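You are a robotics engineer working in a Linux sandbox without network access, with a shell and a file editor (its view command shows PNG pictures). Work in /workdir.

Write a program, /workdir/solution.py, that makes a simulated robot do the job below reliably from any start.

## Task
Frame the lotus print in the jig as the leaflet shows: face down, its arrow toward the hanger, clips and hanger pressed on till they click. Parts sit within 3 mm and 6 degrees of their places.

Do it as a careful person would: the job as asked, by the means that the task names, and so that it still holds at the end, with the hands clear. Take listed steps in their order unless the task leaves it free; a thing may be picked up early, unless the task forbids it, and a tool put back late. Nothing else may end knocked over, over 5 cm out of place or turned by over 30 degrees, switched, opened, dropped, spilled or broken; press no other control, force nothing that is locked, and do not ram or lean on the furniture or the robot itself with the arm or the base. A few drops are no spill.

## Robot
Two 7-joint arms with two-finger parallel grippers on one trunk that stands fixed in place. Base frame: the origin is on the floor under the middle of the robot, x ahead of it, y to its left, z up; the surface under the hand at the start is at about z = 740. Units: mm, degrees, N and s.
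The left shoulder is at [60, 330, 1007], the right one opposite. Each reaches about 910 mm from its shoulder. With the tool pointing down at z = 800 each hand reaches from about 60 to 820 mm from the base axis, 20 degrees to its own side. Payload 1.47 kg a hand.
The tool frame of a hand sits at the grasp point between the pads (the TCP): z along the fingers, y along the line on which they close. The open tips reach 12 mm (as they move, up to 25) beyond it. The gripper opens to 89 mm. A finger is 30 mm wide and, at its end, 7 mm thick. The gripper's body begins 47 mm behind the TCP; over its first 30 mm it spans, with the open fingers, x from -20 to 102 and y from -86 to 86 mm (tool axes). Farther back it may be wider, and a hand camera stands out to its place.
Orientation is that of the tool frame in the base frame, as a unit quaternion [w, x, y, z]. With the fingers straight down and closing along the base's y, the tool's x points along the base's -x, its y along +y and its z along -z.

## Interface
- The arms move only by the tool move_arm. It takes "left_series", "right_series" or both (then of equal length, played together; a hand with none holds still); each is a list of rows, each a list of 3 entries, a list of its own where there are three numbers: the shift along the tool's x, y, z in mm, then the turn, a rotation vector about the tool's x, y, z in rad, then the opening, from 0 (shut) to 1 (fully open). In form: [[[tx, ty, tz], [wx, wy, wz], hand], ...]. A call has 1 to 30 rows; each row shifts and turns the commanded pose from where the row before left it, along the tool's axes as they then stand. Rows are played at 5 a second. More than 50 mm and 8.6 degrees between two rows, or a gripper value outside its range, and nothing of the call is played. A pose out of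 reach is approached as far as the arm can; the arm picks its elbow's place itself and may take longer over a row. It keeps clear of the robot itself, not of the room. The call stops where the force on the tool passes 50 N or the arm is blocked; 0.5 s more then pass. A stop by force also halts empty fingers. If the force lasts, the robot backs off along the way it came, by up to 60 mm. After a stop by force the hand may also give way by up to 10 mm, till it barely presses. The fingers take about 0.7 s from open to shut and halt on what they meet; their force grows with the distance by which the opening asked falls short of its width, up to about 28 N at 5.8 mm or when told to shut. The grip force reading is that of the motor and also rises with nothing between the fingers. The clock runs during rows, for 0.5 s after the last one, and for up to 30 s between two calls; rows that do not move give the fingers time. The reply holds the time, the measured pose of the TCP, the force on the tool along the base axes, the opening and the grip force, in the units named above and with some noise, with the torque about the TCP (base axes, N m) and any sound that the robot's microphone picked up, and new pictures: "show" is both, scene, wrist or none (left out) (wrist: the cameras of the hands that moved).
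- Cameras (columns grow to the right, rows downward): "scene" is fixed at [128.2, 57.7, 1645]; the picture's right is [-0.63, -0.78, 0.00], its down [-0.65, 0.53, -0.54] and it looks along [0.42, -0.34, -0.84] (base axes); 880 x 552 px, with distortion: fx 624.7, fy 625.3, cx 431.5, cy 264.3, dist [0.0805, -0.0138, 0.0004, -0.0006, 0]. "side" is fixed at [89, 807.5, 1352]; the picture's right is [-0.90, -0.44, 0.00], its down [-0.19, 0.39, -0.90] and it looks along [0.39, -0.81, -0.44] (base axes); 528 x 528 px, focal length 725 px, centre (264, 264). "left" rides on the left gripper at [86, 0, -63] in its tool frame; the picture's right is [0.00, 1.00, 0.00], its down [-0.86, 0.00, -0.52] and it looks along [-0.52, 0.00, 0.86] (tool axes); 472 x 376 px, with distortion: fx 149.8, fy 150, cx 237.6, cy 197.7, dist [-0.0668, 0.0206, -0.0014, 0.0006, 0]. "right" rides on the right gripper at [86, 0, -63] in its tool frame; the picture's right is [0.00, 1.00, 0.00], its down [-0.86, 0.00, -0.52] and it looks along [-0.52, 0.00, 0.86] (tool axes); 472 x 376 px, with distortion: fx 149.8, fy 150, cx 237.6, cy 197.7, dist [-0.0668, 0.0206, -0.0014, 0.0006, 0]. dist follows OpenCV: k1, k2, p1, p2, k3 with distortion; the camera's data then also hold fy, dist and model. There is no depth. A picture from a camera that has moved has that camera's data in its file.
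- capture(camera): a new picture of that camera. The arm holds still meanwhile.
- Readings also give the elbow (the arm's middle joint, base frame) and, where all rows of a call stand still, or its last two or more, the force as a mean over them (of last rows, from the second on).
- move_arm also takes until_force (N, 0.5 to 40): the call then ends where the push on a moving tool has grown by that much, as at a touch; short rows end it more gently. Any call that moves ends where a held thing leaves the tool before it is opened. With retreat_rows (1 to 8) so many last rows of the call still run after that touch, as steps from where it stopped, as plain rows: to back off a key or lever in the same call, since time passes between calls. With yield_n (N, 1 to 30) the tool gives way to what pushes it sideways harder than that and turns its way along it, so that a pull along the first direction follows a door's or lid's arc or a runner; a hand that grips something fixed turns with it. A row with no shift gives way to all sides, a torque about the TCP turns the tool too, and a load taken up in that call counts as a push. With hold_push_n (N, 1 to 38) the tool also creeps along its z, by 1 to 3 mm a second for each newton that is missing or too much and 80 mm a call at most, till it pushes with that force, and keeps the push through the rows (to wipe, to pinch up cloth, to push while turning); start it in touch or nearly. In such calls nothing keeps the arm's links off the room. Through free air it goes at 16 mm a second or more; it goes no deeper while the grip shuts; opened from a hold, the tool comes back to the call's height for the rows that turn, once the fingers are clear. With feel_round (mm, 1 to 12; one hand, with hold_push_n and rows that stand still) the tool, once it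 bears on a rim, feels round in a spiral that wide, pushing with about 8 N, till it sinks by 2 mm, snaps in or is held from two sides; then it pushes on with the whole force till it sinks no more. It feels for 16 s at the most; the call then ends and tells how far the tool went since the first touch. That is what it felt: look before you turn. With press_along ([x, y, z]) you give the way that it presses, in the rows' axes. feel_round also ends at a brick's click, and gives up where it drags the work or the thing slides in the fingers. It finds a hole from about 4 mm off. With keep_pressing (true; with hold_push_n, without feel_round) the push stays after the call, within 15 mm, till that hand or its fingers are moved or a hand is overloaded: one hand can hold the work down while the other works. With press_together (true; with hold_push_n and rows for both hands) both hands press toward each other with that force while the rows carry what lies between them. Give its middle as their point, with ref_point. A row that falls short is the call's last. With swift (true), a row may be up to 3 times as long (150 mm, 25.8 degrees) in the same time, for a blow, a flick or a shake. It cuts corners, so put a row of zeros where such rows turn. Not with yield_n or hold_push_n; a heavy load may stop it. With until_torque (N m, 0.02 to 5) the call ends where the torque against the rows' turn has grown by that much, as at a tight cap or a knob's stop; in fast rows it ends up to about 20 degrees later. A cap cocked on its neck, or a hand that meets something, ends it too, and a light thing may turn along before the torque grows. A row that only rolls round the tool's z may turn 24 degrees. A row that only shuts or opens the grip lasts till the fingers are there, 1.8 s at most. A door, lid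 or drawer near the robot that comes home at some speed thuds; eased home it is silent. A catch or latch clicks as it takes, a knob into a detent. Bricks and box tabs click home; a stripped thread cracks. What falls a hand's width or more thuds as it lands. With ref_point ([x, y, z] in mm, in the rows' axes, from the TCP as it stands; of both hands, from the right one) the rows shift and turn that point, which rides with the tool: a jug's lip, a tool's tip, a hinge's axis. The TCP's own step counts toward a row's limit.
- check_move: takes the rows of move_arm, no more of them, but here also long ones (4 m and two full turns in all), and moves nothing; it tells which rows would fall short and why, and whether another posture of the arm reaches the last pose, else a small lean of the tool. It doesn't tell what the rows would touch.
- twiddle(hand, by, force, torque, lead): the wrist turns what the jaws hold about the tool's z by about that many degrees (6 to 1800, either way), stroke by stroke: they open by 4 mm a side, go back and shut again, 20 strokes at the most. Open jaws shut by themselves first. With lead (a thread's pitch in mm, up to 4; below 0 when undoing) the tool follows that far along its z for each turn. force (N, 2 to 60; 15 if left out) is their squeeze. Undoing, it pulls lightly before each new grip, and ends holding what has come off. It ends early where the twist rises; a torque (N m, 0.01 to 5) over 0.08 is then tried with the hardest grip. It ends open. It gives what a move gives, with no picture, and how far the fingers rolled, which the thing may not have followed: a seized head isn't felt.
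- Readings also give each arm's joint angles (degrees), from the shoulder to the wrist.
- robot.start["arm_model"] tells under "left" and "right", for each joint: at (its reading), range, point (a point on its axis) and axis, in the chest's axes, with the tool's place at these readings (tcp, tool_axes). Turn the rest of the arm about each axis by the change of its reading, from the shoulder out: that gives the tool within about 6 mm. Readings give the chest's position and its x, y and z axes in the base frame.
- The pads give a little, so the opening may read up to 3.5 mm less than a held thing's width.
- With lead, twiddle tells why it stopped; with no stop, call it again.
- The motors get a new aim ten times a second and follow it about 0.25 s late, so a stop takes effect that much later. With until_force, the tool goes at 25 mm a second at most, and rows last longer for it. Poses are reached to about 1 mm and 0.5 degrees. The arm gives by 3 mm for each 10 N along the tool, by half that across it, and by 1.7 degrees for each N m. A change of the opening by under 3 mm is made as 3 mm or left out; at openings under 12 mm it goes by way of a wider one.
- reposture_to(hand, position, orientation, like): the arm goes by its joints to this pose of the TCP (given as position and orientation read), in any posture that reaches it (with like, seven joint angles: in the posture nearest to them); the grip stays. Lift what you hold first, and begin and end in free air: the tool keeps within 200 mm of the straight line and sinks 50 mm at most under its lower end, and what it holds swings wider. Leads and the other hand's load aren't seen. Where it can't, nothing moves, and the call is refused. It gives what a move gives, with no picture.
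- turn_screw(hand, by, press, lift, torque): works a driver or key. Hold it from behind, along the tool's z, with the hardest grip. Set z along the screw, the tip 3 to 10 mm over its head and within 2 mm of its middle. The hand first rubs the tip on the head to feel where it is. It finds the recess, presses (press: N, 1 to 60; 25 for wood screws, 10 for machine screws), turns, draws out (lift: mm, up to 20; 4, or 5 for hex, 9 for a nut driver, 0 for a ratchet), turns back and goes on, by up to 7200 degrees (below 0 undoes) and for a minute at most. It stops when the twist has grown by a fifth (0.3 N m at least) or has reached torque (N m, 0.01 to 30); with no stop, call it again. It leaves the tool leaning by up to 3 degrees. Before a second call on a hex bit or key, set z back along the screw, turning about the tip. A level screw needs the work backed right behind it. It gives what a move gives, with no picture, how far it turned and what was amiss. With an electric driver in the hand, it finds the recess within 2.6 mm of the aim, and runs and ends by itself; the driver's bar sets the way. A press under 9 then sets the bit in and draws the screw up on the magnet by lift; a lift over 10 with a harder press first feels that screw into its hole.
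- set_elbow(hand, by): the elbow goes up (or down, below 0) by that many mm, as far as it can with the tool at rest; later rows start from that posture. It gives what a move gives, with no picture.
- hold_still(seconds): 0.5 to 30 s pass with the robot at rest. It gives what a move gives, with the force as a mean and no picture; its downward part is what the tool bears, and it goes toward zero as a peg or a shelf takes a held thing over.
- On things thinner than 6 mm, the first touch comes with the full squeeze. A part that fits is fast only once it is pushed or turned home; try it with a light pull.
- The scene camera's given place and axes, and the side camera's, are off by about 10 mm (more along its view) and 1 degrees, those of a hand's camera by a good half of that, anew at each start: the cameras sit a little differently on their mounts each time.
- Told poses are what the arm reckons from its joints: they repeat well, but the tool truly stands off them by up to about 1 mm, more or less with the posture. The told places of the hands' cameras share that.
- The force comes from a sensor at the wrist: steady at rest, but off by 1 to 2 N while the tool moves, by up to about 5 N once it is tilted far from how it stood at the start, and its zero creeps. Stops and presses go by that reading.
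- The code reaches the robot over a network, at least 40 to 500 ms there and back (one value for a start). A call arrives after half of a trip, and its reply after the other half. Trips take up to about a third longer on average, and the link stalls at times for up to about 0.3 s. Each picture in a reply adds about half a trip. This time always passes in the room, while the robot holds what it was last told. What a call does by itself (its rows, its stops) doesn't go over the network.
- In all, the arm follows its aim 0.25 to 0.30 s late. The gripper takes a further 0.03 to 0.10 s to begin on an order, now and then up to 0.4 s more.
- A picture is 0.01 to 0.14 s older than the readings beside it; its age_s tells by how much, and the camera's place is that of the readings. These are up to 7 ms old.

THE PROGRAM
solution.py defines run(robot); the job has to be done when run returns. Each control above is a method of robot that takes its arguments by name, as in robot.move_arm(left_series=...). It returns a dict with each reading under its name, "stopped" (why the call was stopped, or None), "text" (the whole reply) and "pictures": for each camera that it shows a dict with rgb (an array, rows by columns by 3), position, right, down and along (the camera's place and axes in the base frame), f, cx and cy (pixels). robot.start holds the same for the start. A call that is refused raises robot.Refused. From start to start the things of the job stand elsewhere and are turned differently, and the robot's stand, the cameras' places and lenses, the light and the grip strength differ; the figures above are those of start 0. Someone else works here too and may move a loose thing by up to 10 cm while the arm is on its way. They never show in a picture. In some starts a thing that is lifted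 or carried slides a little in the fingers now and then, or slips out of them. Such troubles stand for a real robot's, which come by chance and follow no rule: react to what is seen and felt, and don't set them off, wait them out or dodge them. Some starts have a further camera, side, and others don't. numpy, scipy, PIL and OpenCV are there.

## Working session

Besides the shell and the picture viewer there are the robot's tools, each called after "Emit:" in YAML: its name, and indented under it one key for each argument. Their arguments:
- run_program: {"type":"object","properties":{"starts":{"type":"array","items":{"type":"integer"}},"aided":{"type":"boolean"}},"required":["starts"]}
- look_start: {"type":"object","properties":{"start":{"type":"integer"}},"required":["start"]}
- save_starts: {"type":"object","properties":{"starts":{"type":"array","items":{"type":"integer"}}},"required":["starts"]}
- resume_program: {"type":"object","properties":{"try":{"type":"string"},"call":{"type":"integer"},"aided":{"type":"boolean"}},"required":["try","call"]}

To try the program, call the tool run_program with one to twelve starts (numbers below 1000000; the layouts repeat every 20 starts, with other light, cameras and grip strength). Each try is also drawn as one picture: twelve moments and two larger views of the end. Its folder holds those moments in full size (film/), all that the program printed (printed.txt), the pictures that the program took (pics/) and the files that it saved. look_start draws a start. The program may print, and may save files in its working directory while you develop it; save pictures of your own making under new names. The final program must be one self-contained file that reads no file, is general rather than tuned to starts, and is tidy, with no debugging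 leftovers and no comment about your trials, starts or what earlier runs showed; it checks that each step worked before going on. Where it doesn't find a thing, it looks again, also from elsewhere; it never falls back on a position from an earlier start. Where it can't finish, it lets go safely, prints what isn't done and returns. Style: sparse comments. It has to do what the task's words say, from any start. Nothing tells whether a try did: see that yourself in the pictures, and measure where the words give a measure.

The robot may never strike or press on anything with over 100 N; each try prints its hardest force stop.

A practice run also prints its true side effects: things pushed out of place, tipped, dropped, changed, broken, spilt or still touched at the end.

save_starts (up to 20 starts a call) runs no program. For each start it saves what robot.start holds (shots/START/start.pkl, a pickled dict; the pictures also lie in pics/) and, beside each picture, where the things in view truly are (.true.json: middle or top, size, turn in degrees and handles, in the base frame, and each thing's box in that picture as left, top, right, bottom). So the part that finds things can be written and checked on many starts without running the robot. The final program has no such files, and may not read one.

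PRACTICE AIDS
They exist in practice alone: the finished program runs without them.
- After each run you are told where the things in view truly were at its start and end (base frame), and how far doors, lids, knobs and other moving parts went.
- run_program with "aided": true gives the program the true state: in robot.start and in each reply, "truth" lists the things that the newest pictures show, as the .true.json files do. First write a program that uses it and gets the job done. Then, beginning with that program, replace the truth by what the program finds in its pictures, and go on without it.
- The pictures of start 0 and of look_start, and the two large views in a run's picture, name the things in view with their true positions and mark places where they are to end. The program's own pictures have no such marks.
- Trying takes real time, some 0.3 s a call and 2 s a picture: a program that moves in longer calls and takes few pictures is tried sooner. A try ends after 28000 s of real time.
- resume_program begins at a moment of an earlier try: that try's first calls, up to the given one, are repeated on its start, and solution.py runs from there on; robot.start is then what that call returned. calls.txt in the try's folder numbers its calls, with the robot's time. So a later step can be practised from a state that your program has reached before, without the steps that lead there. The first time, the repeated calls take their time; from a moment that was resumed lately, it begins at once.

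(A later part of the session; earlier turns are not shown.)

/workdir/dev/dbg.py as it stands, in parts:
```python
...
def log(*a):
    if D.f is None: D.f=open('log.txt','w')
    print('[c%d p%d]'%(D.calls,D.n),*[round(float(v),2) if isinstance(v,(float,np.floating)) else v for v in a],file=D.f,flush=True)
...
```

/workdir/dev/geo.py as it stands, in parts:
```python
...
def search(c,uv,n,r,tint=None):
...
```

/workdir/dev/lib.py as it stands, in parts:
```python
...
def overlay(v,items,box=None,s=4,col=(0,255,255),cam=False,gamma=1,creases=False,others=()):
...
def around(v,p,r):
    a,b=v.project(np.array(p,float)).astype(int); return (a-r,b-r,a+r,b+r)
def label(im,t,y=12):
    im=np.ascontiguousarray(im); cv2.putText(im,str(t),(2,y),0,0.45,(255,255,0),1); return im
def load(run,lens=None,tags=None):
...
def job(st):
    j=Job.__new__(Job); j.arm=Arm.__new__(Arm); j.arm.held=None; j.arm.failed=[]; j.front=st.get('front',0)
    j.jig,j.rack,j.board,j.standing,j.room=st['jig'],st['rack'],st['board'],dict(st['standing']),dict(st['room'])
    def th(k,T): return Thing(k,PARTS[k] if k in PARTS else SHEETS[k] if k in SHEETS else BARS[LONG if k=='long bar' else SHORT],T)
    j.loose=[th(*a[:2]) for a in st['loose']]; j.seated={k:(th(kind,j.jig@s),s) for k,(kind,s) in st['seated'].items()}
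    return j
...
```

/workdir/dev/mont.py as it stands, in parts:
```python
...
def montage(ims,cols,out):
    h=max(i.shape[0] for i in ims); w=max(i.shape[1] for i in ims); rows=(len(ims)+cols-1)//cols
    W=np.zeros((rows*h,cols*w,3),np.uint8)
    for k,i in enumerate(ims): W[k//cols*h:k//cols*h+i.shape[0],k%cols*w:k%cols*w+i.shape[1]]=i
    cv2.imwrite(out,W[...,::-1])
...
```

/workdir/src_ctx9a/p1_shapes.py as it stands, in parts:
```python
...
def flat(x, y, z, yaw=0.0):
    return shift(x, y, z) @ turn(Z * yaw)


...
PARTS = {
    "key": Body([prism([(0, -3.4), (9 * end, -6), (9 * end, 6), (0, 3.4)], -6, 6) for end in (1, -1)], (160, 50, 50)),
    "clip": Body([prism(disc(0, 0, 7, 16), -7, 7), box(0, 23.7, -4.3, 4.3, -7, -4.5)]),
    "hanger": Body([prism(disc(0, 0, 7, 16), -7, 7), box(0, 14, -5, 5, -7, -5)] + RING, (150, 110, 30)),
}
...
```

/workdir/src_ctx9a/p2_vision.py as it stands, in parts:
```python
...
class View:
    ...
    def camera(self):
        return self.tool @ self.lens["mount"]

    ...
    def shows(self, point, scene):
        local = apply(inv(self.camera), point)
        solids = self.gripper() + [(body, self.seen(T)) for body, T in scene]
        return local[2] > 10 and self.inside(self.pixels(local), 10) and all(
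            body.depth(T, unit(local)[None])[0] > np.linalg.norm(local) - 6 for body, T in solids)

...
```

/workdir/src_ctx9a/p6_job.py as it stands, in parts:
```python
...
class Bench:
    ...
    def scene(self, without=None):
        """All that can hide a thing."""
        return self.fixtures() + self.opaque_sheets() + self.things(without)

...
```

```bash
cd /workdir/dev; cat > t70.py <<'E'
from lib import *
ims=[]
for r,ns,p in ('020_start61',(45,46,47,48,49,50,51,52),(527,-619,754)),('020_start66',range(42,50),(554,-458.5,754)),('020_start65',(51,52,56,57,61,62,53,54),(522,-577.4,754)):
    V=load(r)
    for n in ns:
        v=V[n]; j=job(v.state); b=around(v,p,32)
        im=overlay(v,[(PARTS['key'],flat(*p,0))],b,4); ims.append(label(im,'%d %d %.0f'%(n,v.shows(np.array(p,float),j.scene()),np.linalg.norm(v.camera[:3,3]-p))))
montage(ims,8,'/workdir/v/a.png')
E
python3 t70.py; sed -n '/^class View/,/^def find_edges/p' ../src/p2_vision.py | sed -n '/def sample/,$p'; grep -n -A8 "^LOOKS" ../src/p4_find.py
```

```text
    def sample(self, layer, points, scene=()):
        """Values of a picture layer at a grid of base points; nan where these are out of sight."""
        local = apply(inv(self.camera), points)
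        uv = self.pixels(local).astype(np.float32)
        layer = np.where(self.blind().reshape(layer.shape[:2] + (1,) * (layer.ndim - 2)), np.nan, layer)
        values = cv2.remap(layer.astype(np.float32), uv[..., 0], uv[..., 1], cv2.INTER_LINEAR)
        shown = self.inside(uv, 1) & (local[..., 2] > 10)
        reach = np.linalg.norm(local, axis=-1)
        for body, T in scene:
            if shown.any():
                shown[shown] = body.depth(self.seen(T), local[shown] / reach[shown, None]) > reach[shown]
        values[~shown] = np.nan
        return values

    def outline(self, body, T, others, spacing, creases=False):
        """Visible silhouette points of a body at camera-frame pose T, with pixels and outward normals."""
        facing = (body.normals @ inv(T)[:3, 3] > body.offsets)[body.sides]
        edges = body.edges[facing.any(1) if creases else facing[:, 0] != facing[:, 1]]
        corners = apply(T, body.corners)
        edges = edges[(corners[edges, 2] > 5).all(1)]
        a, b = corners[edges[:, 0]], corners[edges[:, 1]]
        lengths = np.linalg.norm(b - a, axis=1) * self.K[0, 0] / np.linalg.norm(a + b, axis=1) * 2
        ends = np.r_[0, np.cumsum(lengths)]
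        at = np.arange(spacing / 2, ends[-1], spacing)
        k = np.searchsorted(ends, at) - 1
        points = a[k] + (b - a)[k] * ((at - ends[k]) / lengths[k])[:, None]
        uv = self.pixels(points)
        tangent = self.pixels(points + (b - a)[k] * 1e-3) - uv
        keep = self.inside(uv) & (np.linalg.norm(tangent, axis=1) > 1e-9)
        points, uv, tangent = points[keep], uv[keep], tangent[keep]
        if not len(points):
            return points, uv, tangent
        normals = tangent[:, ::-1] * (1, -1) / np.linalg.norm(tangent, axis=1, keepdims=True)
        reach = np.linalg.norm(points, axis=1)
        if creases:
            keep = body.depth(T, points / reach[:, None]) > reach - 0.7
        else:
            ahead, behind = (np.isfinite(body.depth(T, self.rays(uv + s * normals))) for s in (0.5, -0.5))
            normals[ahead] *= -1
            keep = ahead != behind
        points, uv, normals, reach = points[keep], uv[keep], normals[keep], reach[keep]
        keep = np.ones(len(points), bool)
        for s in (2, -2) if len(points) else ():
            rays = self.rays(uv + s * normals)
            for other, U in others:
                keep &= other.depth(U, rays) > reach - 1.5
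        return apply(inv(T), points[keep]), uv[keep], normals[keep]


def in_sight(eye, points, scene):
    """Whether no body of a scene hides any of the points from an eye."""
    reach = np.linalg.norm(points - eye, axis=1)
    return all((body.depth(shift(*-eye) @ T, (points - eye) / reach[:, None]) > reach - 8).all() for body, T in scene)


def find_edges(image, uv, normals, radius, tint=None):
313:LOOKS = {"key": lambda a, b, light: ramp(a - 0.6 * np.maximum(b, 0), 0.15, 0.45), "clip": is_clip,
314-         "hanger": lambda a, b, light: ramp(b - 0.6 * a, 0.3, 0.6) * ramp(b - 1.8 * a, -0.05, 0.1)}
315-
316-
317-def part_middle(kind):
318-    return np.array([{"key": 0.0, "clip": 5.0, "hanger": 8.0}[kind], 0.0, 0.0])
319-
320-
321-def spot_parts(views, kind, points, scene):
```

View /workdir/v/a.png

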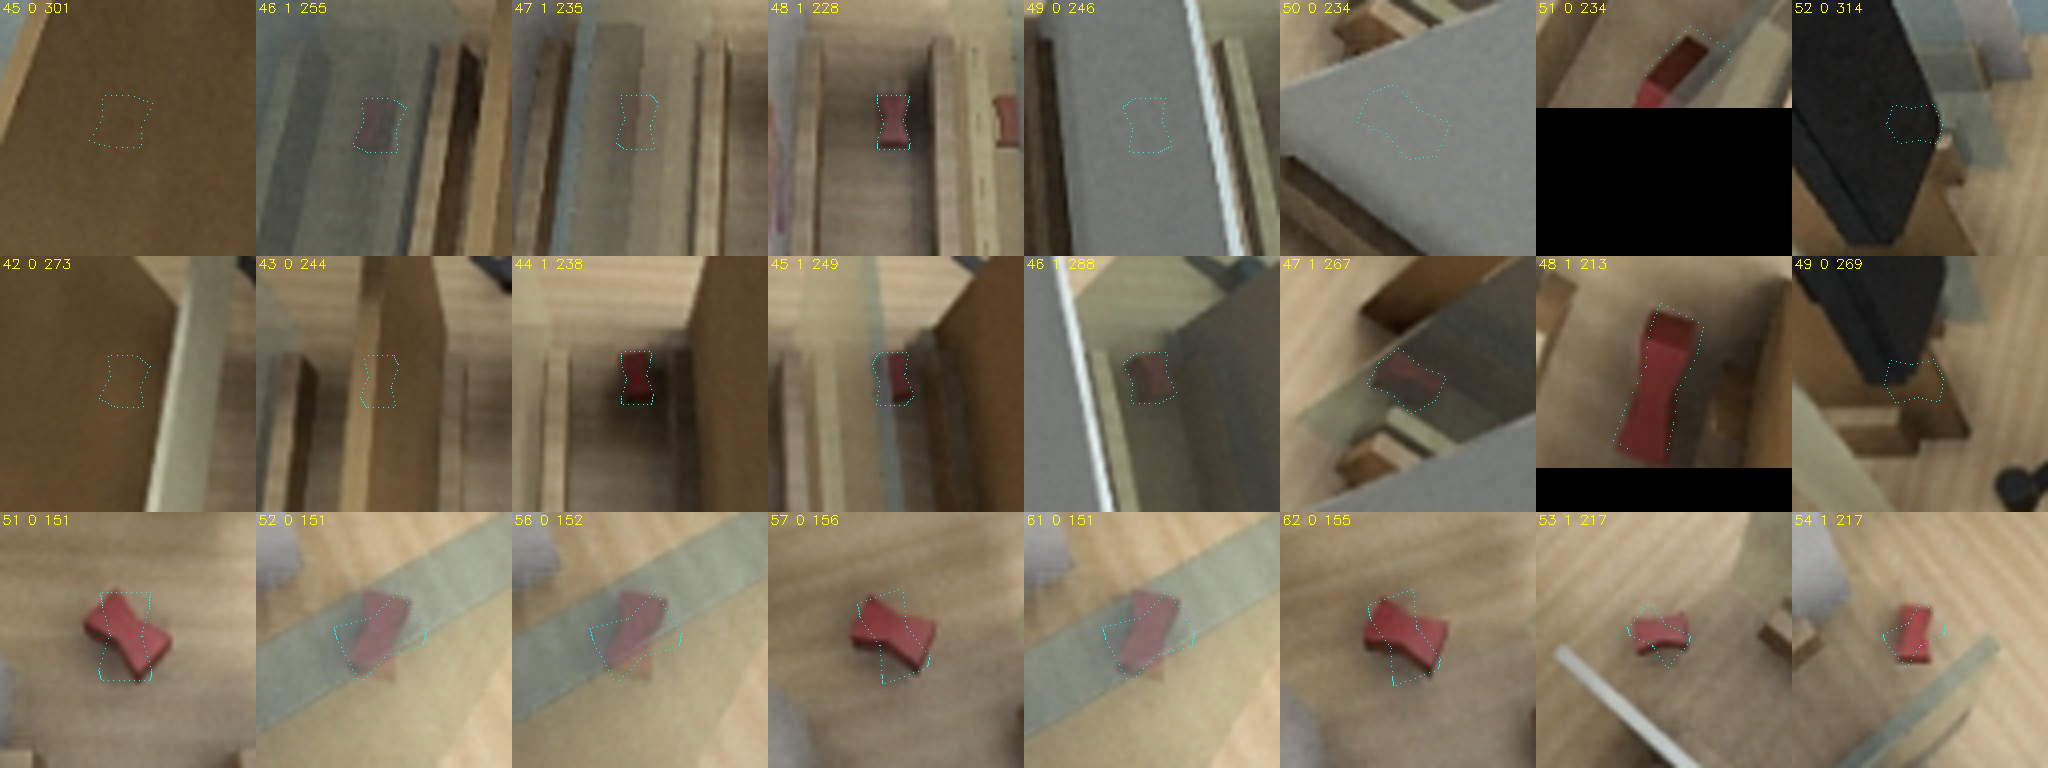

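```bash
cd /workdir; awk '/CKPT hanger/{p=1} p' runs/020_start63/log.txt | grep -v "~~~\|^    \|^ *^\|File\|Traceback\|^$" | sed 's/  */ /g' | cut -c1-150 | head -32; sed -n '/^def tipping/,$p' src/p5_grasp.py
```

```text
[c506 p131] CKPT hanger 506
[c508 p133] part hanger (651.3 -610.2 746.9 y-8.2 t89.7) [1.11 0.71] 1.1
[c508 p133] pinch hanger (651.3 -610.2 746.9 y-8.2 t89.7) (np.float64(36.6), np.float64(44.6), False) 82.0 [7.83 0. 0. ] [-3. 11.3 21.78]
[c509 p134] last look hanger 0.87 499.0
[c511 p134] take hanger 36.6 35.1 [-0.49 0.07 1.36] [-0.6 -1.5 1.3]
<run_path>.Lost: the hanger slipped out of the fingers
[c518 p137] part hanger (543.3 -177.0 776.4 y55.5 t152.2) [1.36 1.65 1.62] 0.07
[c520 p139] part hanger (543.0 -176.6 776.9 y53.5 t150.6) [1.37 1.33] 0.56
[c520 p139] pinch hanger (543.0 -176.6 776.9 y53.5 t150.6) (14, 22, False) 69.0 [-2.21 -0. -0. ] [-6. -0. 19.17]
[c521 p140] last look hanger 1.14 383.44
[c523 p140] take hanger 14 14.0 [ 0.15 -0.14 0.24] [-0.2 -1.3 -0.4]
[c527 p140] set down hanger 65.0 85.67 0.11 [-1.3 -0.7 -2. ]
[c532 p142] part hanger (516.8 21.8 766.5 y126.9 t29.3) [0.64 0.6 ] 0.72
[c532 p142] pinch hanger (516.8 21.8 766.5 y126.9 t29.3) (14, 22, False) 127.0 [ 0.16 0. -0. ] [ 0. -0. 21.17]
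[c533 p143] last look hanger 0.13 294.68
[c535 p143] take hanger 14 0.0 [-0.27 0.8 1.4 ] [-0.8 -1.8 2.4]
<run_path>.Lost: the hanger was missed by the fingers
[c540 p146] part hanger (523.5 19.0 755.8 y133.2 t138.6) [0.82 0.86 0.76] -1.49
[c542 p148] part hanger (524.0 18.2 755.8 y131.8 t139.9) [0.96 0.87] -0.4
[c542 p148] pinch hanger (524.0 18.2 755.8 y131.8 t139.9) (14, 22, False) -103.0 [ 9.19 0. -0. ] [13. 0. 20.49]
[c543 p149] last look hanger 0.89 577.79
[c545 p149] take hanger 14 14.0 [-0.06 -0.02 0.02] [-0.3 -2.2 -0.4]
[c549 p149] set down hanger -20.0 120.84 0.24 [-0.7 -1.8 0.8]
[c553 p151] part hanger (498.7 36.2 755.1 y23.6 t157.6) [0.91 1.03] -1.81
[c553 p151] pinch hanger (498.7 36.2 755.1 y23.6 t157.6) (14, 22, False) 7.0 [-1.14 0. 0. ] [-6. 0. 19.54]
[c554 p152] last look hanger 0.32 410.45
[c556 p152] take hanger 14 13.5 [ 0.96 -0.22 0.6 ] [-0.4 -1.3 -0.4]
[c561 p152] set down hanger 65.0 92.63 1.35 [-1.6 -0.4 -1.6]
[c567 p154] part hanger (504.2 31.1 753.7 y-0.7 t83.3) [0.43 0.49] -3.23
[c567 p154] part hanger (522.3 40.1 749.8 y-150.6 t140.6) [0.8 0.96] -4.99
[c573 p160] rack [0.18 0.24 0.01] 0.6 734.0
<run_path>.Trouble: no hanger can be reached
def tipping(kind, in_hand):
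    """The tool pitch at which to set a held part down, and its tilt from upright then."""
    pitches = np.arange(-20, 66, 2.5)
    up = in_hand[0, 2] * np.sin(np.radians(pitches)) - in_hand[2, 2] * np.cos(np.radians(pitches))
    tilts = np.degrees(np.arccos(np.clip(abs(up) if kind == "key" else up, -1, 1)))
    best = (tilts + 0.05 * abs(pitches)).argmin()
    return pitches[best], tilts[best]


def is_upright(part):
    return min(tilt_of(part.T), 180 - tilt_of(part.T) if part.kind == "key" else 180) < 8


def pinch_options(part, relief, lane):
    """Yields (cost, tool pose, the part's pose in the hand, width, whether the pads hold it true)."""
    for axis, width, patch in pinches(part, lane):
        across, patch = part.T[:3, :3] @ axis, apply(part.T, patch)
        for y, pitch in itertools.product((across, -across) if abs(across[2]) < 0.36 else (), (0, 12, -12, 24, -24, 36)):
            R = np.eye(4)
            R[:3, 0] = unit(np.cross(y, -Z))
            R[:3, 1:3] = np.c_[y, np.cross(R[:3, 0], y)]
            R = R @ turn(Y * pitch)
            local = apply(inv(R), patch)
            for roll in (0, 9, -9, 18, -18) if part.kind == "key" else (0,):
                middle = shift(*patch.mean(0))
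                rolled = middle @ R @ turn(X * roll) @ inv(middle @ R)
                near = rolled @ middle @ R @ shift(z=-32)
                hard = strain(near)
                if hard >= 1 or relief.gap([near @ shift(x) for x in (-13, 0, 13)], housing_points(width), 0).max() < 0:
                    continue
                for slide, bite in itertools.product((0, 3, -3, 6, -6, 9, -9, 13, -13, 17, -17), (3, 4.5, 6, 8, 10, 12)):
                    x, tip = local[:, 0].mean() - slide, local[:, 2].min() + bite
                    inset = np.minimum(tip - local[:, 2], 15 - abs(local[:, 0] - x))
                    if inset.max() < 2.5 + abs(roll) / 6:
                        continue
                    true = part.kind != "key" or width == 18 or np.ptp(local[inset > 0.5][:, ::2], axis=0).max() > 13
                    T = R @ shift(x, local[:, 1].mean(), tip - tip_reach(width))
                    cost = (abs(pitch) + abs(slide) + 4 * abs(roll)) / 12 + 3 * hard + 9 / inset.max() + 12 * (inset.max() < 3.5)
                    yield cost + 2 * (width > 20) + 12 * abs(y[2]) + 2 * (not true) + (width == 12), rolled @ T, inv(T) @ part.T, width, true


def part_grips(part, relief, lane, can_seat):
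    """Yields the grips of a small part, best first: those that let it be seated at once, then those that let it be set upright."""
    options = []
    for cost, T, in_hand, width, true in pinch_options(part, relief, lane):
        pitch, tilt = tipping(part.kind, in_hand)
        down, corners = turn(Y * pitch)[2, :3], np.array([(x, 0, tip_reach(width)) for x in (-15, 15)])
        sticks_out = (apply(in_hand, part.body.corners) @ down).max() - (corners @ down).max()
        direct = bool(true and is_upright(part) and sticks_out > 4.5)
        detour = 10 + max(3 - sticks_out, 0) / 2 + (tilt / 10 if tilt < 33 else 12 + 10 * (tilt > 125))
        for tight, margin, play in (0, 3, 8), (3, 2, 8), (25, 1, 5):
            grip = Grip(T, in_hand, width, width + play, True)
            options += [(cost + tight, margin, grip)] * direct + [(cost + tight + detour, margin, grip._replace(direct=False))]
    for _, margin, grip in sorted(options, key=lambda item: item[0]):
        if (relief.gap(grip.tool, finger_points(grip.opening), margin) > min(margin, 1.5)
                and relief.gap([grip.tool @ shift(z=-back) for back in (0, 12, 30)], housing_points(grip.opening), 4).min() > 4
                and part.body.distance(grip.in_hand, pad_faces(grip.width + 4)).min() > 1.3 and (not grip.direct or can_seat(grip.in_hand))):
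            yield grip
```

```bash
cd /workdir/dev; cat > t70.py <<'E'
from lib import *
ims=[]
V=load('020_start63')
for ns,p in ((140,141,142),(522,20,755)),((146,147,148),(524,18,755)),((149,150,151),(500,36,755)),((152,153),(520,40,750)):
    for n in ns:
        v=V[n]; j=job(V[min(n+(2 if n==ns[0] else 1 if n==ns[1] else 0),len(V)-1)].state); b=around(v,p,40)
        if n>=152: j=job(V[154].state)
        im=overlay(v,[(t.body,t.T) for t in j.loose],b,4); ims.append(label(im,'%d'%n))
montage(ims,6,'/workdir/v/a.png')
E
python3 t70.py; sed -n '/^def pinches/,/^def tipping/p' ../src/p5_grasp.py; sed -n '/^def is_clip/,/^LOOKS/p' ../src/p4_find.py;  sed -n '/^def chroma/,/^def grid/p' ../src/p2_vision.py
```

```text
def pinches(part, lane):
    """Ways to pinch a small part, in its axes: the closing line, the width and where the pads can bear."""
    square = np.array(list(itertools.product(np.linspace(-6, 6, 5), repeat=2)))
    if part.kind == "key":
        flanks = [(x, 0, z) for x in (-9, 9) for z in np.linspace(-6, 6, 5)]
        askew = lane @ part.T[:3, :3]
        return [(X, 18, np.insert(square, 0, 0, 1)), (Y, 12, np.array(flanks)), (Z, 12, np.insert(square * (1.4, 0.7), 2, 0, 1)),
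                (askew, round(np.ptp(part.body.corners @ askew)) + 0.5, np.outer(np.linspace(-6, 6, 5), part.T[2, :3]))]
    end, hub = part.body.corners[:, 0].max(), np.outer(np.linspace(-7, 7, 8), Z)
    return [(apply(turn(Z * angle), Y), 14, hub) for angle in range(0, 180, 15)] + [
        (Z, 14, np.c_[np.r_[disc(0, 0, 6.5, 12), disc(0, 0, 3, 6)], np.zeros(18)]),
        (X, end + 7, np.array([((end - 7) / 2, y, -6) for y in (-2, 0, 2)]))]


def pad_faces(width):
    x, z = np.meshgrid(np.linspace(-15.5, 15.5, 17), tip_reach(width) - np.arange(0, 20, 2.0))
    return np.concatenate([np.c_[x.ravel(), np.full(x.size, side * width / 2), z.ravel()] for side in (1, -1)])


def tipping(kind, in_hand):
def is_clip(a, b, light):
    darker = cv2.morphologyEx(light, cv2.MORPH_BLACKHAT, np.ones((31, 31)))
    return ramp(darker, 0.12, 0.4) * ramp(-light, -4.75, -4.35) * ramp(a, -0.15, -0.1) * ramp(-a - b, -0.5, -0.25)


LOOKS = {"key": lambda a, b, light: ramp(a - 0.6 * np.maximum(b, 0), 0.15, 0.45), "clip": is_clip,
def chroma(image):
    """Log ratios red to green and green to blue, and the log brightness."""
    r, g, b = np.log(cv2.GaussianBlur(image, (0, 0), 0.6) + 6).transpose(2, 0, 1)
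    return r - g, g - b, (r + g + b) / 3


def grid(frame, x_range, y_range, step):
```

View /workdir/v/a.png

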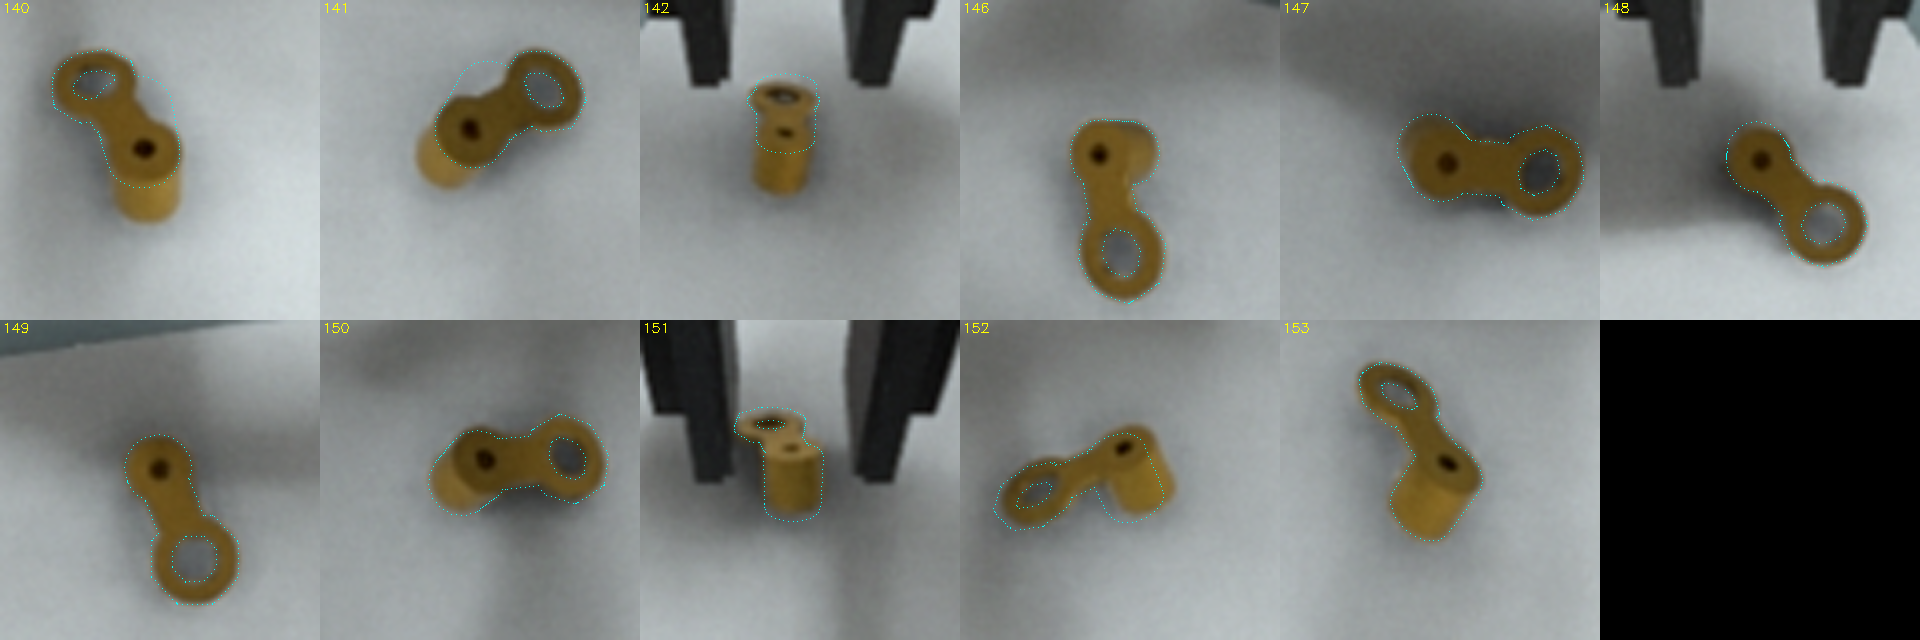

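```bash
cd /workdir; for s in 60 62 67 69; do echo == $s; grep -v "~~~\|^    \|^ *^\|File\|Traceback\|^$" runs/020_start$s/log.txt | grep -B70 -m1 "does not find" | tac | awk '{print} /\] pinch/{exit}' | tac | awk '/\] dab/{n++; if(n>4) next} !/\] dab/{n=0} {print}' | sed 's/  */ /g' | cut -c1-130; done; echo; cat runs/020_start*/log.txt | grep "entered" | awk '{print $4,$5}' | sort | uniq -c | sort -k2,2 -k3n | awk '{printf "%s:%s(%s) ",$2,$3,$1}'
```

```text
== 60
[c93 p39] pinch key (508.5 -454.7 753.2 y0.7 t0.0) (12, 20, True) -179.0 [ 0. 12. 0.] [-0. -0. 26.76]
[c94 p40] last look key 1.24 248.11
[c96 p40] take key 12 12.0 [ 0.15 -0.12 -0.52] [ 0. 0.2 -0.1]
[c98 p41] in hand key [ 0.15 0.29 0. -0. 0. 0.01] [0.74]
[c98 p41] pocket 1.0 29.0
[c98 p41] seat key 7 26 [-0.76 0.16 0. ] 0.11
[c100 p41] dab key [-0.4 0.2] [-0.09 -0.24 8.35] [-0.3 0. 0.5] [-0.02, -0.07, 0.0]
[c102 p41] dab key [-2.1 0.2] [-1.51 -0.37 8.25] [-0.6 0.2 0.7] [-0.05, -0.12, 0.0]
[c104 p41] dab key [-2.3 0.3] [-1.29 0.69 8.55] [ 0. -0.5 0.8] [-0.01, -0.04, 0.01]
[c106 p41] dab key [-2.4 0.3] [-2.07 0.2 8.35] [0. 0.3 0.1] [0.01, -0.08, 0.0]
[c140 p42] in hand key [-0.13 0.1 0. -0. -0. 0. ] [0.79]
[c140 p42] pocket 0.89 28.0
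[c140 p42] seat key 7 26 [-2.4 0.49 0. ] -0.03
[c142 p42] dab key [-0.4 0.2] [-0.42 0.02 8.23] [0.5 0. 0.5] [0.01, -0.03, 0.02]
[c144 p42] dab key [-2.1 0.2] [-0.99 -0.26 8.13] [1.4 0.7 1. ] [0.02, 0.0, 0.03]
[c146 p42] dab key [-2.2 0.2] [-0.77 -0.19 8.63] [2.1 1.9 0.5] [0.08, -0.1, 0.01]
[c148 p42] dab key [-2.1 0.2] [-1.2 -0.47 8.73] [2.4 1.5 0.2] [0.03, -0.14, -0.01]
[c184 p42] set down key 12.5 0.5 -0.1 [-0.3 0.1 0. ]
<run_path>.Trouble: the key does not find its place
== 62
[c105 p42] pinch key (511.5 -471.4 753.9 y88.6 t0.0) (12, 20, True) 89.0 [-0. 12. -0.] [ 0. 0. 26.76]
[c107 p43] last look key 1.31 238.65
[c109 p43] take key 12 11.9 [ 0.06 0.77 -0.8 ] [ 0.1 0.2 -0.4]
[c112 p44] in hand key [-0.98 -0.38 0. 0. -0. -0.03] [0.86]
[c112 p44] pocket 0.88 32.0
[c112 p44] seat key 7 26 [-1.01 0.47 0. ] 0.1
[c114 p44] dab key [-0.1 0. ] [-0.14 -0.68 8.36] [0.3 0. 0.8] [-0.04, 0.01, 0.0]
[c116 p44] dab key [-1.8 0. ] [-1.35 0.09 8.06] [0.3 0.3 0.6] [-0.04, -0.01, 0.0]
[c118 p44] dab key [-2.3 0. ] [-1.7 0.3 8.26] [0.5 0.4 0.9] [-0.05, -0.01, -0.01]
[c120 p44] dab key [-2.4 -0.3] [-1.77 -0.9 10.36] [-0.2 0.7 0.3] [-0.05, 0.0, -0.01]
[c154 p45] in hand key [ 0.11 -0.03 0. 0. 0. -0. ] [0.86]
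[c154 p45] pocket 1.0 29.0
[c154 p45] seat key 7 26 [-1.34 1.4 0. ] 0.03
[c156 p45] dab key [-0.1 0. ] [0.01 0.1 8.28] [ 0.4 -0.3 0.3] [-0.03, 0.0, 0.0]
[c158 p45] dab key [-1.9 0. ] [-1.54 -0.19 8.08] [0.8 0.2 0.6] [-0.05, 0.02, 0.0]
[c160 p45] dab key [-2.4 0.2] [-1.54 -0.04 8.08] [0.6 0.3 0.9] [-0.04, -0.01, -0.01]
[c162 p45] dab key [-2.6 0.1] [-2.25 -0.33 8.28] [ 1.4 -0.7 0.5] [-0.03, 0.05, 0.0]
[c198 p45] set down key 12.5 0.5 -0.84 [0.3 0.3 0. ]
<run_path>.Trouble: the key does not find its place
== 67
[c93 p41] pinch key (419.7 -417.7 754.2 y125.6 t0.0) (18, 26, True) 36.0 [ 0. -0. -0.] [-0. -0. 25.1]
[c95 p42] last look key 1.22 248.0
[c97 p42] take key 18 17.9 [ 0.29 -0.31 -0.06] [0. 0.6 0.2]
[c100 p43] in hand key [-2.4 -0.01 -0. -0. -0. 0.02] [0.96]
[c100 p43] pocket 0.74 23.0
[c100 p43] seat key 0 26 [ 0.45 -0.34 0. ] 0.05
[c102 p43] dab key [-0. 0.] [-0.62 0.01 11.2 ] [-0.1 0. 0.5] [-0.1, -0.02, 0.01]
[c104 p43] dab key [0.3 0. ] [ 0.73 0.64 11.1 ] [-0.2 -0.4 0.8] [-0.05, -0.03, 0.01]
[c106 p43] dab key [ 0.1 -0.4] [ 1.01 -0.64 11.3 ] [0.4 0.1 0.5] [-0.11, 0.04, 0.01]
[c108 p43] dab key [-0. -0.3] [ 0.94 -0.42 12.7 ] [0.1 0.1 0.3] [-0.13, 0.03, 0.01]
[c142 p44] in hand key [ 1.62 -0.06 0. 0. -0. -0.02] [0.78]
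[c142 p44] pocket 0.67 12.0
[c143 p45] jig [0.34 0.17 0. ] 0.94 109.0
[c144 p46] in hand key [ 1.56 -0.07 0. 0. -0. -0.02] [0.82]
[c144 p46] pocket 1.0 14.0
[c145 p47] jig [0.21 0.18 0. ] 0.95 111.0
[c148 p47] set down key 0.0 0.0 2.72 [0.1 0.6 0.2]
<run_path>.Trouble: the key does not find its place
== 69
[c108 p40] pinch key (392.5 -612.1 753.8 y77.0 t0.0) (18, 26, True) -13.0 [ 0. -24. 0.] [ 6. -0. 27.02]
[c110 p41] last look key 1.1 293.44
[c112 p41] take key 18 17.9 [-0.41 -0.18 -0.73] [-0.1 -0.1 0.3]
[c116 p42] in hand key [-2.45 0.01 0. -0. 0. 0.01] [1.]
[c116 p42] pocket 1.0 27.0
[c116 p42] seat key 0 26 [-1.05 -1.81 0. ] -0.07
[c118 p42] dab key [-0.4 0.2] [-0.02 -0.02 10.15] [-0.1 -0.2 0.3] [0.01, 0.01, 0.04]
[c120 p42] dab key [-3.2 0.2] [-3.41 -0.3 12.55] [-0.5 0. 0.4] [-0.01, -0.02, 0.06]
[c122 p42] dab key [0.9 0.2] [ 0.62 -0.23 10.15] [-0.1 -0.1 0.4] [-0.01, -0.01, 0.03]
[c124 p42] dab key [0.9 0.3] [ 0.48 -0.51 10.15] [-0.5 0.2 0.4] [-0.04, -0.01, 0.04]
[c158 p43] in hand key [-0.11 0.02 0. 0. 0. -0.01] [1.]
[c158 p43] pocket 0.96 28.0
[c158 p43] seat key 0 26 [-0.94 -0.83 -0. ] 0.04
[c160 p43] dab key [-0.4 0.2] [-0.68 -0.08 10.1 ] [0. 0.3 0.3] [0.01, -0.02, 0.04]
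[c162 p43] dab key [-3.3 0.2] [-4.5 0.07 12.7 ] [-0.2 0. 0.8] [0.02, -0.02, 0.05]
[c164 p43] dab key [1.8 0.2] [ 1.51 -0.16 12.8 ] [-0.3 0.1 0.6] [0.02, -0.02, 0.06]
[c166 p43] dab key [2.3 0.4] [ 1.65 0.13 12.8 ] [0.2 0.2 0.4] [-0.01, 0.01, 0.04]
[c202 p43] set down key -20.0 4.0 0.71 [ 0. -0.9 0.6]
<run_path>.Trouble: the key does not find its place

clip:1(14) clip:2(11) clip:3(8) clip:4(4) clip:5(1) clip:6(4) clip:9(2) clip:10(1) clip:11(1) clip:20(1) hanger:1(3) hanger:2(2) hanger:3(3) hanger:4(1) hanger:6(1) hanger:9(1) key:1(35) key:2(5) key:3(3) key:4(2) key:5(1) key:8(2) 
```

```bash
cd /workdir; cat > dev/dabs.py <<'E'
import sys,re,glob
kind=sys.argv[2]
for f in sorted(glob.glob('/workdir/runs/%s_start*/log.txt'%sys.argv[1])):
    zs=[];pin=''
    for l in open(f):
        if '] pinch '+kind in l:
            m=re.search(r'\((?:np.float64\()?([\d.]+)\)?, .*\) \S+ \[(.*?)\] \[(.*?)\]',l); pin='w%s p%.0f z%.1f'%(m.group(1),float(m.group(2).split()[1]),float(m.group(3).split()[2]))
        if '] dab '+kind in l: zs.append(float(re.findall(r'\[(.*?)\]',l)[2].split()[2]))
        elif zs:
            if len(sys.argv)<4 or len(zs)>=int(sys.argv[3]): print(f.split('start')[1][:3].strip('/'),pin,'OK' if 'entered' in l else 'NO',' '.join('%.1f'%z for z in zs))
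            zs=[]
E
python3 dev/dabs.py 020 key | awk '{ if (NF==6) a=a" "$2$3":"$6; else print } END {print a}'; python3 dev/dabs.py 020 clip 6;  python3 dev/dabs.py 020 hanger 6
```

```text
60 w18 p-0 z25.1 OK 11.9 5.8
60 w12 p12 z26.8 NO 8.3 8.2 8.6 8.3 8.6 8.6 8.2 8.4 8.6 8.3 8.4 8.6 8.4 8.4 8.6 8.2 8.4 8.9 8.4 8.6
60 w12 p12 z26.8 NO 8.2 8.1 8.6 8.7 8.3 8.3 8.4 8.3 8.4 8.5 8.9 8.4 8.5 8.3 8.5 9.0 8.7 8.6 8.9 8.2
60 w18 p-0 z25.1 NO 10.1 6.8 7.0 7.0 6.7 6.6 7.2 7.4 7.4 7.4 6.8 7.2 7.0 7.0 6.7 6.8 6.9 7.0 6.9 6.9
60 w18 p-0 z25.1 OK 11.2 11.0 7.2
60 w18 p-0 z25.1 OK 11.1 11.0 6.4
62 w12 p12 z26.8 NO 8.4 8.1 8.3 10.4 8.1 8.1 11.1 8.2 8.1 8.1 10.7 8.0 8.2 10.3 8.1 8.0 8.1 11.2 11.1 8.3
62 w12 p12 z26.8 NO 8.3 8.1 8.1 8.3 8.1 8.1 10.1 8.2 8.1 11.2 8.2 8.2 8.1 8.0 8.0 8.1 8.0 8.0 8.2 8.3
64 w18 p-0 z25.1 OK 11.1 7.0
64 w18 p-0 z25.1 OK 10.4 5.9
67 w18 p-0 z25.1 NO 11.2 11.1 11.3 12.7 12.6 12.8 12.7 12.5 12.9 12.7 12.7 12.4 12.5 12.6 12.7 12.6 12.6 12.7 12.6 12.7
67 w18 p0 z25.1 OK 11.2 11.4 11.4 11.0 6.7
69 w18 p-12 z26.2 OK 8.4 10.6 8.6 8.4 8.2 8.4 12.3 8.5
69 w18 p-24 z27.0 NO 10.2 12.6 10.2 10.2 10.1 10.2 12.8 9.8 10.2 12.9 10.1 10.2 10.1 9.8 12.8 10.1 10.2 10.2 9.8 12.7
69 w18 p-24 z27.0 NO 10.1 12.7 12.8 12.8 12.7 13.0 12.7 13.0 10.1 10.3 10.3 10.2 10.0 10.2 10.1 10.2 10.1 10.2 10.0 10.0
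70 w18 p0 z25.1 OK 9.6 11.2 5.2
70 w18 p0 z25.1 OK 11.5 11.3 11.7 11.2 11.5 11.7 10.9 6.6
70 w18 p-0 z25.1 OK 11.3 11.2 10.4 6.9
71 w18 p0 z25.1 OK 10.4 6.4
71 w18 p0 z25.1 OK 10.3 6.2
71 w18 p-12 z27.7 OK 10.8 11.1 12.1 6.0
 w18p-0:5.9 w18p-0:6.8 w18p-0:6.0 w18p-0:6.1 w18p0:6.5 w18p0:6.5 w18p-0:6.8 w18p-0:6.7 w18p-12:7.4 w18p0:5.2 w18p-0:6.1 w18p0:6.5 w18p0:5.4 w18p-12:7.3 w18p-0:6.8 w18p-0:5.6 w18p-0:5.5 w18p-0:5.7 w18p-0:6.0 w18p-0:5.8 w12p-0:5.5 w18p-0:5.7 w18p0:5.2 w18p0:6.4 w12p-0:6.6 w12p0:7.3 w18p-0:6.8 w18p-0:6.8 w18p-0:6.4 w12p-0:5.9 w18p0:6.0 w18p0:5.7 w18p-12:7.0 w18p-0:6.3 w18p-0:6.2
61 w14 p0 z24.1 OK 4.0 4.1 4.8 4.9 4.9 1.1
63 w14 p0 z24.1 OK 5.2 4.2 5.0 5.1 4.6 4.3 4.6 3.8 1.2
63 w14 p0 z24.1 OK 4.4 4.5 4.5 4.4 4.4 4.4 4.3 4.5 4.4 4.7 4.5 4.5 4.6 4.4 4.4 4.5 4.7 4.4 4.5 0.9
64 w14 p-0 z24.1 OK 4.1 4.0 3.9 4.1 4.3 4.1 4.1 4.1 4.1 3.4 0.5
65 w14 p-0 z24.1 OK 3.2 4.2 3.6 3.9 3.4 0.3
67 w14 p0 z24.1 OK 4.8 4.2 4.9 3.8 4.8 1.3
70 w14 p0 z24.1 OK 4.1 4.5 3.9 4.5 4.4 4.3 4.1 4.0 4.3 0.8
70 w14 p-0 z24.1 OK 4.3 4.0 4.2 3.0 4.1 3.3 3.9 3.3 0.5
70 w14 p0 z24.1 OK 4.5 4.4 4.7 4.7 4.6 0.9
60 w14 p0 z24.1 OK 5.3 4.6 5.1 4.6 4.6 1.4
66 w14 p0 z24.1 OK 4.8 4.6 4.9 4.7 4.5 4.8 4.8 4.7 1.2
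```

```bash
cd /workdir; for s in 63 69 71; do echo == $s; grep -v "~~~\|^    \|^ *^\|File\|Traceback\|^$" runs/020_start$s/log.txt | grep -B5 -A4 "clip is not where\|clip was missed" | sed 's/  */ /g' | cut -c1-130; done; grep -n "opaque_sheets" src/*.py | cut -c1-210
```

```text
== 63
[c356 p104] push [ 512.7 -265.7 806.4] [-2. -0.3 16.1] True
[c358 p104] CKPT near left clip 358
[c360 p106] part clip (323.7 -495.1 745.4 y25.1 t21.0) [-0.97 -0.93] -8.74
[c360 p106] part clip (362.5 -486.1 741.5 y-92.4 t91.5) [0.07 0.54] -4.65
[c360 p106] part clip (362.5 -486.5 740.9 y87.9 t90.2) [0. 0.55] -5.06
<run_path>.Lost: the clip is not where it was
[c365 p109] part clip (498.4 -343.1 755.0 y22.3 t0.0) [1.09 1.17] -1.44
[c367 p111] part clip (444.6 -422.4 755.0 y-153.9 t0.0) [1.17 1.19] 0.59
[c367 p111] pinch clip (444.6 -422.4 755.0 y-153.9 t0.0) (14, 22, True) -94.0 [0. 0. 0.] [ 0. -0. 24.06]
[c368 p112] last look clip 1.04 386.45
== 69
[c409 p83] push [ 411.3 -365.7 807.2] [-0.6 0.6 10. ] False
[c410 p83] push [ 411.5 -365.4 807. ] [-1.6 -0.7 13.9] False
[c411 p83] push [ 411.7 -365.6 805.9] [-2.1 -0.7 16.2] True
[c413 p83] CKPT near left clip 413
[c415 p85] part clip (240.3 -461.9 740.3 y-60.9 t76.9) [ 0.45 -0.62] -6.82
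<run_path>.Lost: the clip is not where it was
[c420 p88] part clip (367.0 -477.6 754.8 y-3.1 t0.0) [1.34 1.28 1.22] -1.23
[c422 p90] part clip (364.7 -524.5 754.8 y-3.5 t0.0) [1.23 0.92] 0.52
[c422 p90] pinch clip (364.7 -524.5 754.8 y-3.5 t0.0) (14, 22, True) -94.0 [-0. -0. 0.] [ 0. 0. 24.06]
[c423 p91] last look clip 1.16 388.44
--
[c442 p94] CKPT far right clip 442
[c444 p96] part clip (394.6 -408.2 749.0 y-175.9 t65.2) [0.89 0.71] -1.6
[c444 p96] pinch clip (394.6 -408.2 749.0 y-175.9 t65.2) (14, 22, False) 94.0 [-5.9 -0. -0. ] [-17. -0. 23.52]
[c446 p97] last look clip 0.63 338.23
[c448 p97] take clip 14 0.0 [-0.94 2.55 5.26] [ 1.6 -0.5 8.5]
<run_path>.Lost: the clip was missed by the fingers
[c453 p100] part clip (393.9 -408.6 746.8 y-177.1 t89.9) [1.46 1.34 1.34] 1.91
[c455 p102] part clip (367.3 -477.4 754.8 y-3.9 t0.0) [1.24 1.23] 0.49
[c455 p102] pinch clip (367.3 -477.4 754.8 y-3.9 t0.0) (14, 22, True) 71.0 [0. 0. 0.] [-0. -0. 24.06]
[c456 p103] last look clip 1.12 376.99
== 71
[c299 p76] part clip (619.1 -346.9 755.0 y31.2 t0.0) [0.67 0.85 1.34 0.65] 0.82
[c299 p76] part clip (342.0 -477.1 747.0 y88.6 t89.8) [ 0.79 -0.25 1.37 -0.21] -2.07
[c299 p76] part clip (338.9 -400.2 741.8 y-90.2 t38.2) [ 1.1 -0.01 1.36 -0.64] -7.82
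[c299 p76] CKPT near right clip 299
[c301 p78] part clip (409.1 -441.6 759.2 y-63.2 t89.4) [-0.49 -1.1 ] -11.69
<run_path>.Lost: the clip is not where it was
[c305 p81] part clip (474.0 -507.9 755.0 y-90.4 t0.0) [1.53 1.26 1.48] -1.17
[c307 p83] part clip (550.0 -349.5 755.0 y56.6 t0.0) [1.36 0.93] 1.09
[c307 p83] pinch clip (550.0 -349.5 755.0 y56.6 t0.0) (14, 22, True) 102.0 [ 0. -0. 0.] [ 3. 0. 24.06]
[c308 p84] last look clip 0.97 369.89
src/p6_job.py:40:    def opaque_sheets(self):
src/p6_job.py:45:        return self.fixtures() + self.opaque_sheets() + self.things(without)
src/p6_job.py:111:            jig, share, tried = fit_jig([view], self.jig, self.fixtures()[2:] + self.opaque_sheets() + self.things(), radii)
src/p6_job.py:123:            before, rough = self.jig, rough_jig([view], self.opaque_sheets() + [(thing.body, thing.T) for thing in self.loose])
src/p6_job.py:202:        slid, share = find_in_slot(views, sheet.kind, self.rack, self.fixtures() + self.opaque_sheets())
src/p6_job.py:222:            T, evidence = find_sheet(views, name, starts, self.opaque_sheets())
src/p6_job.py:266:        for strength, point in spot_parts(views, kind, points, self.opaque_sheets()):
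src/p6_job.py:279:        hiding = self.opaque_sheets() + self.fixtures()
src/p6_job.py:297:        spots = [spot for strength, spot in spot_parts(views, part.kind, points, self.opaque_sheets()) if strength > 0.3]
```

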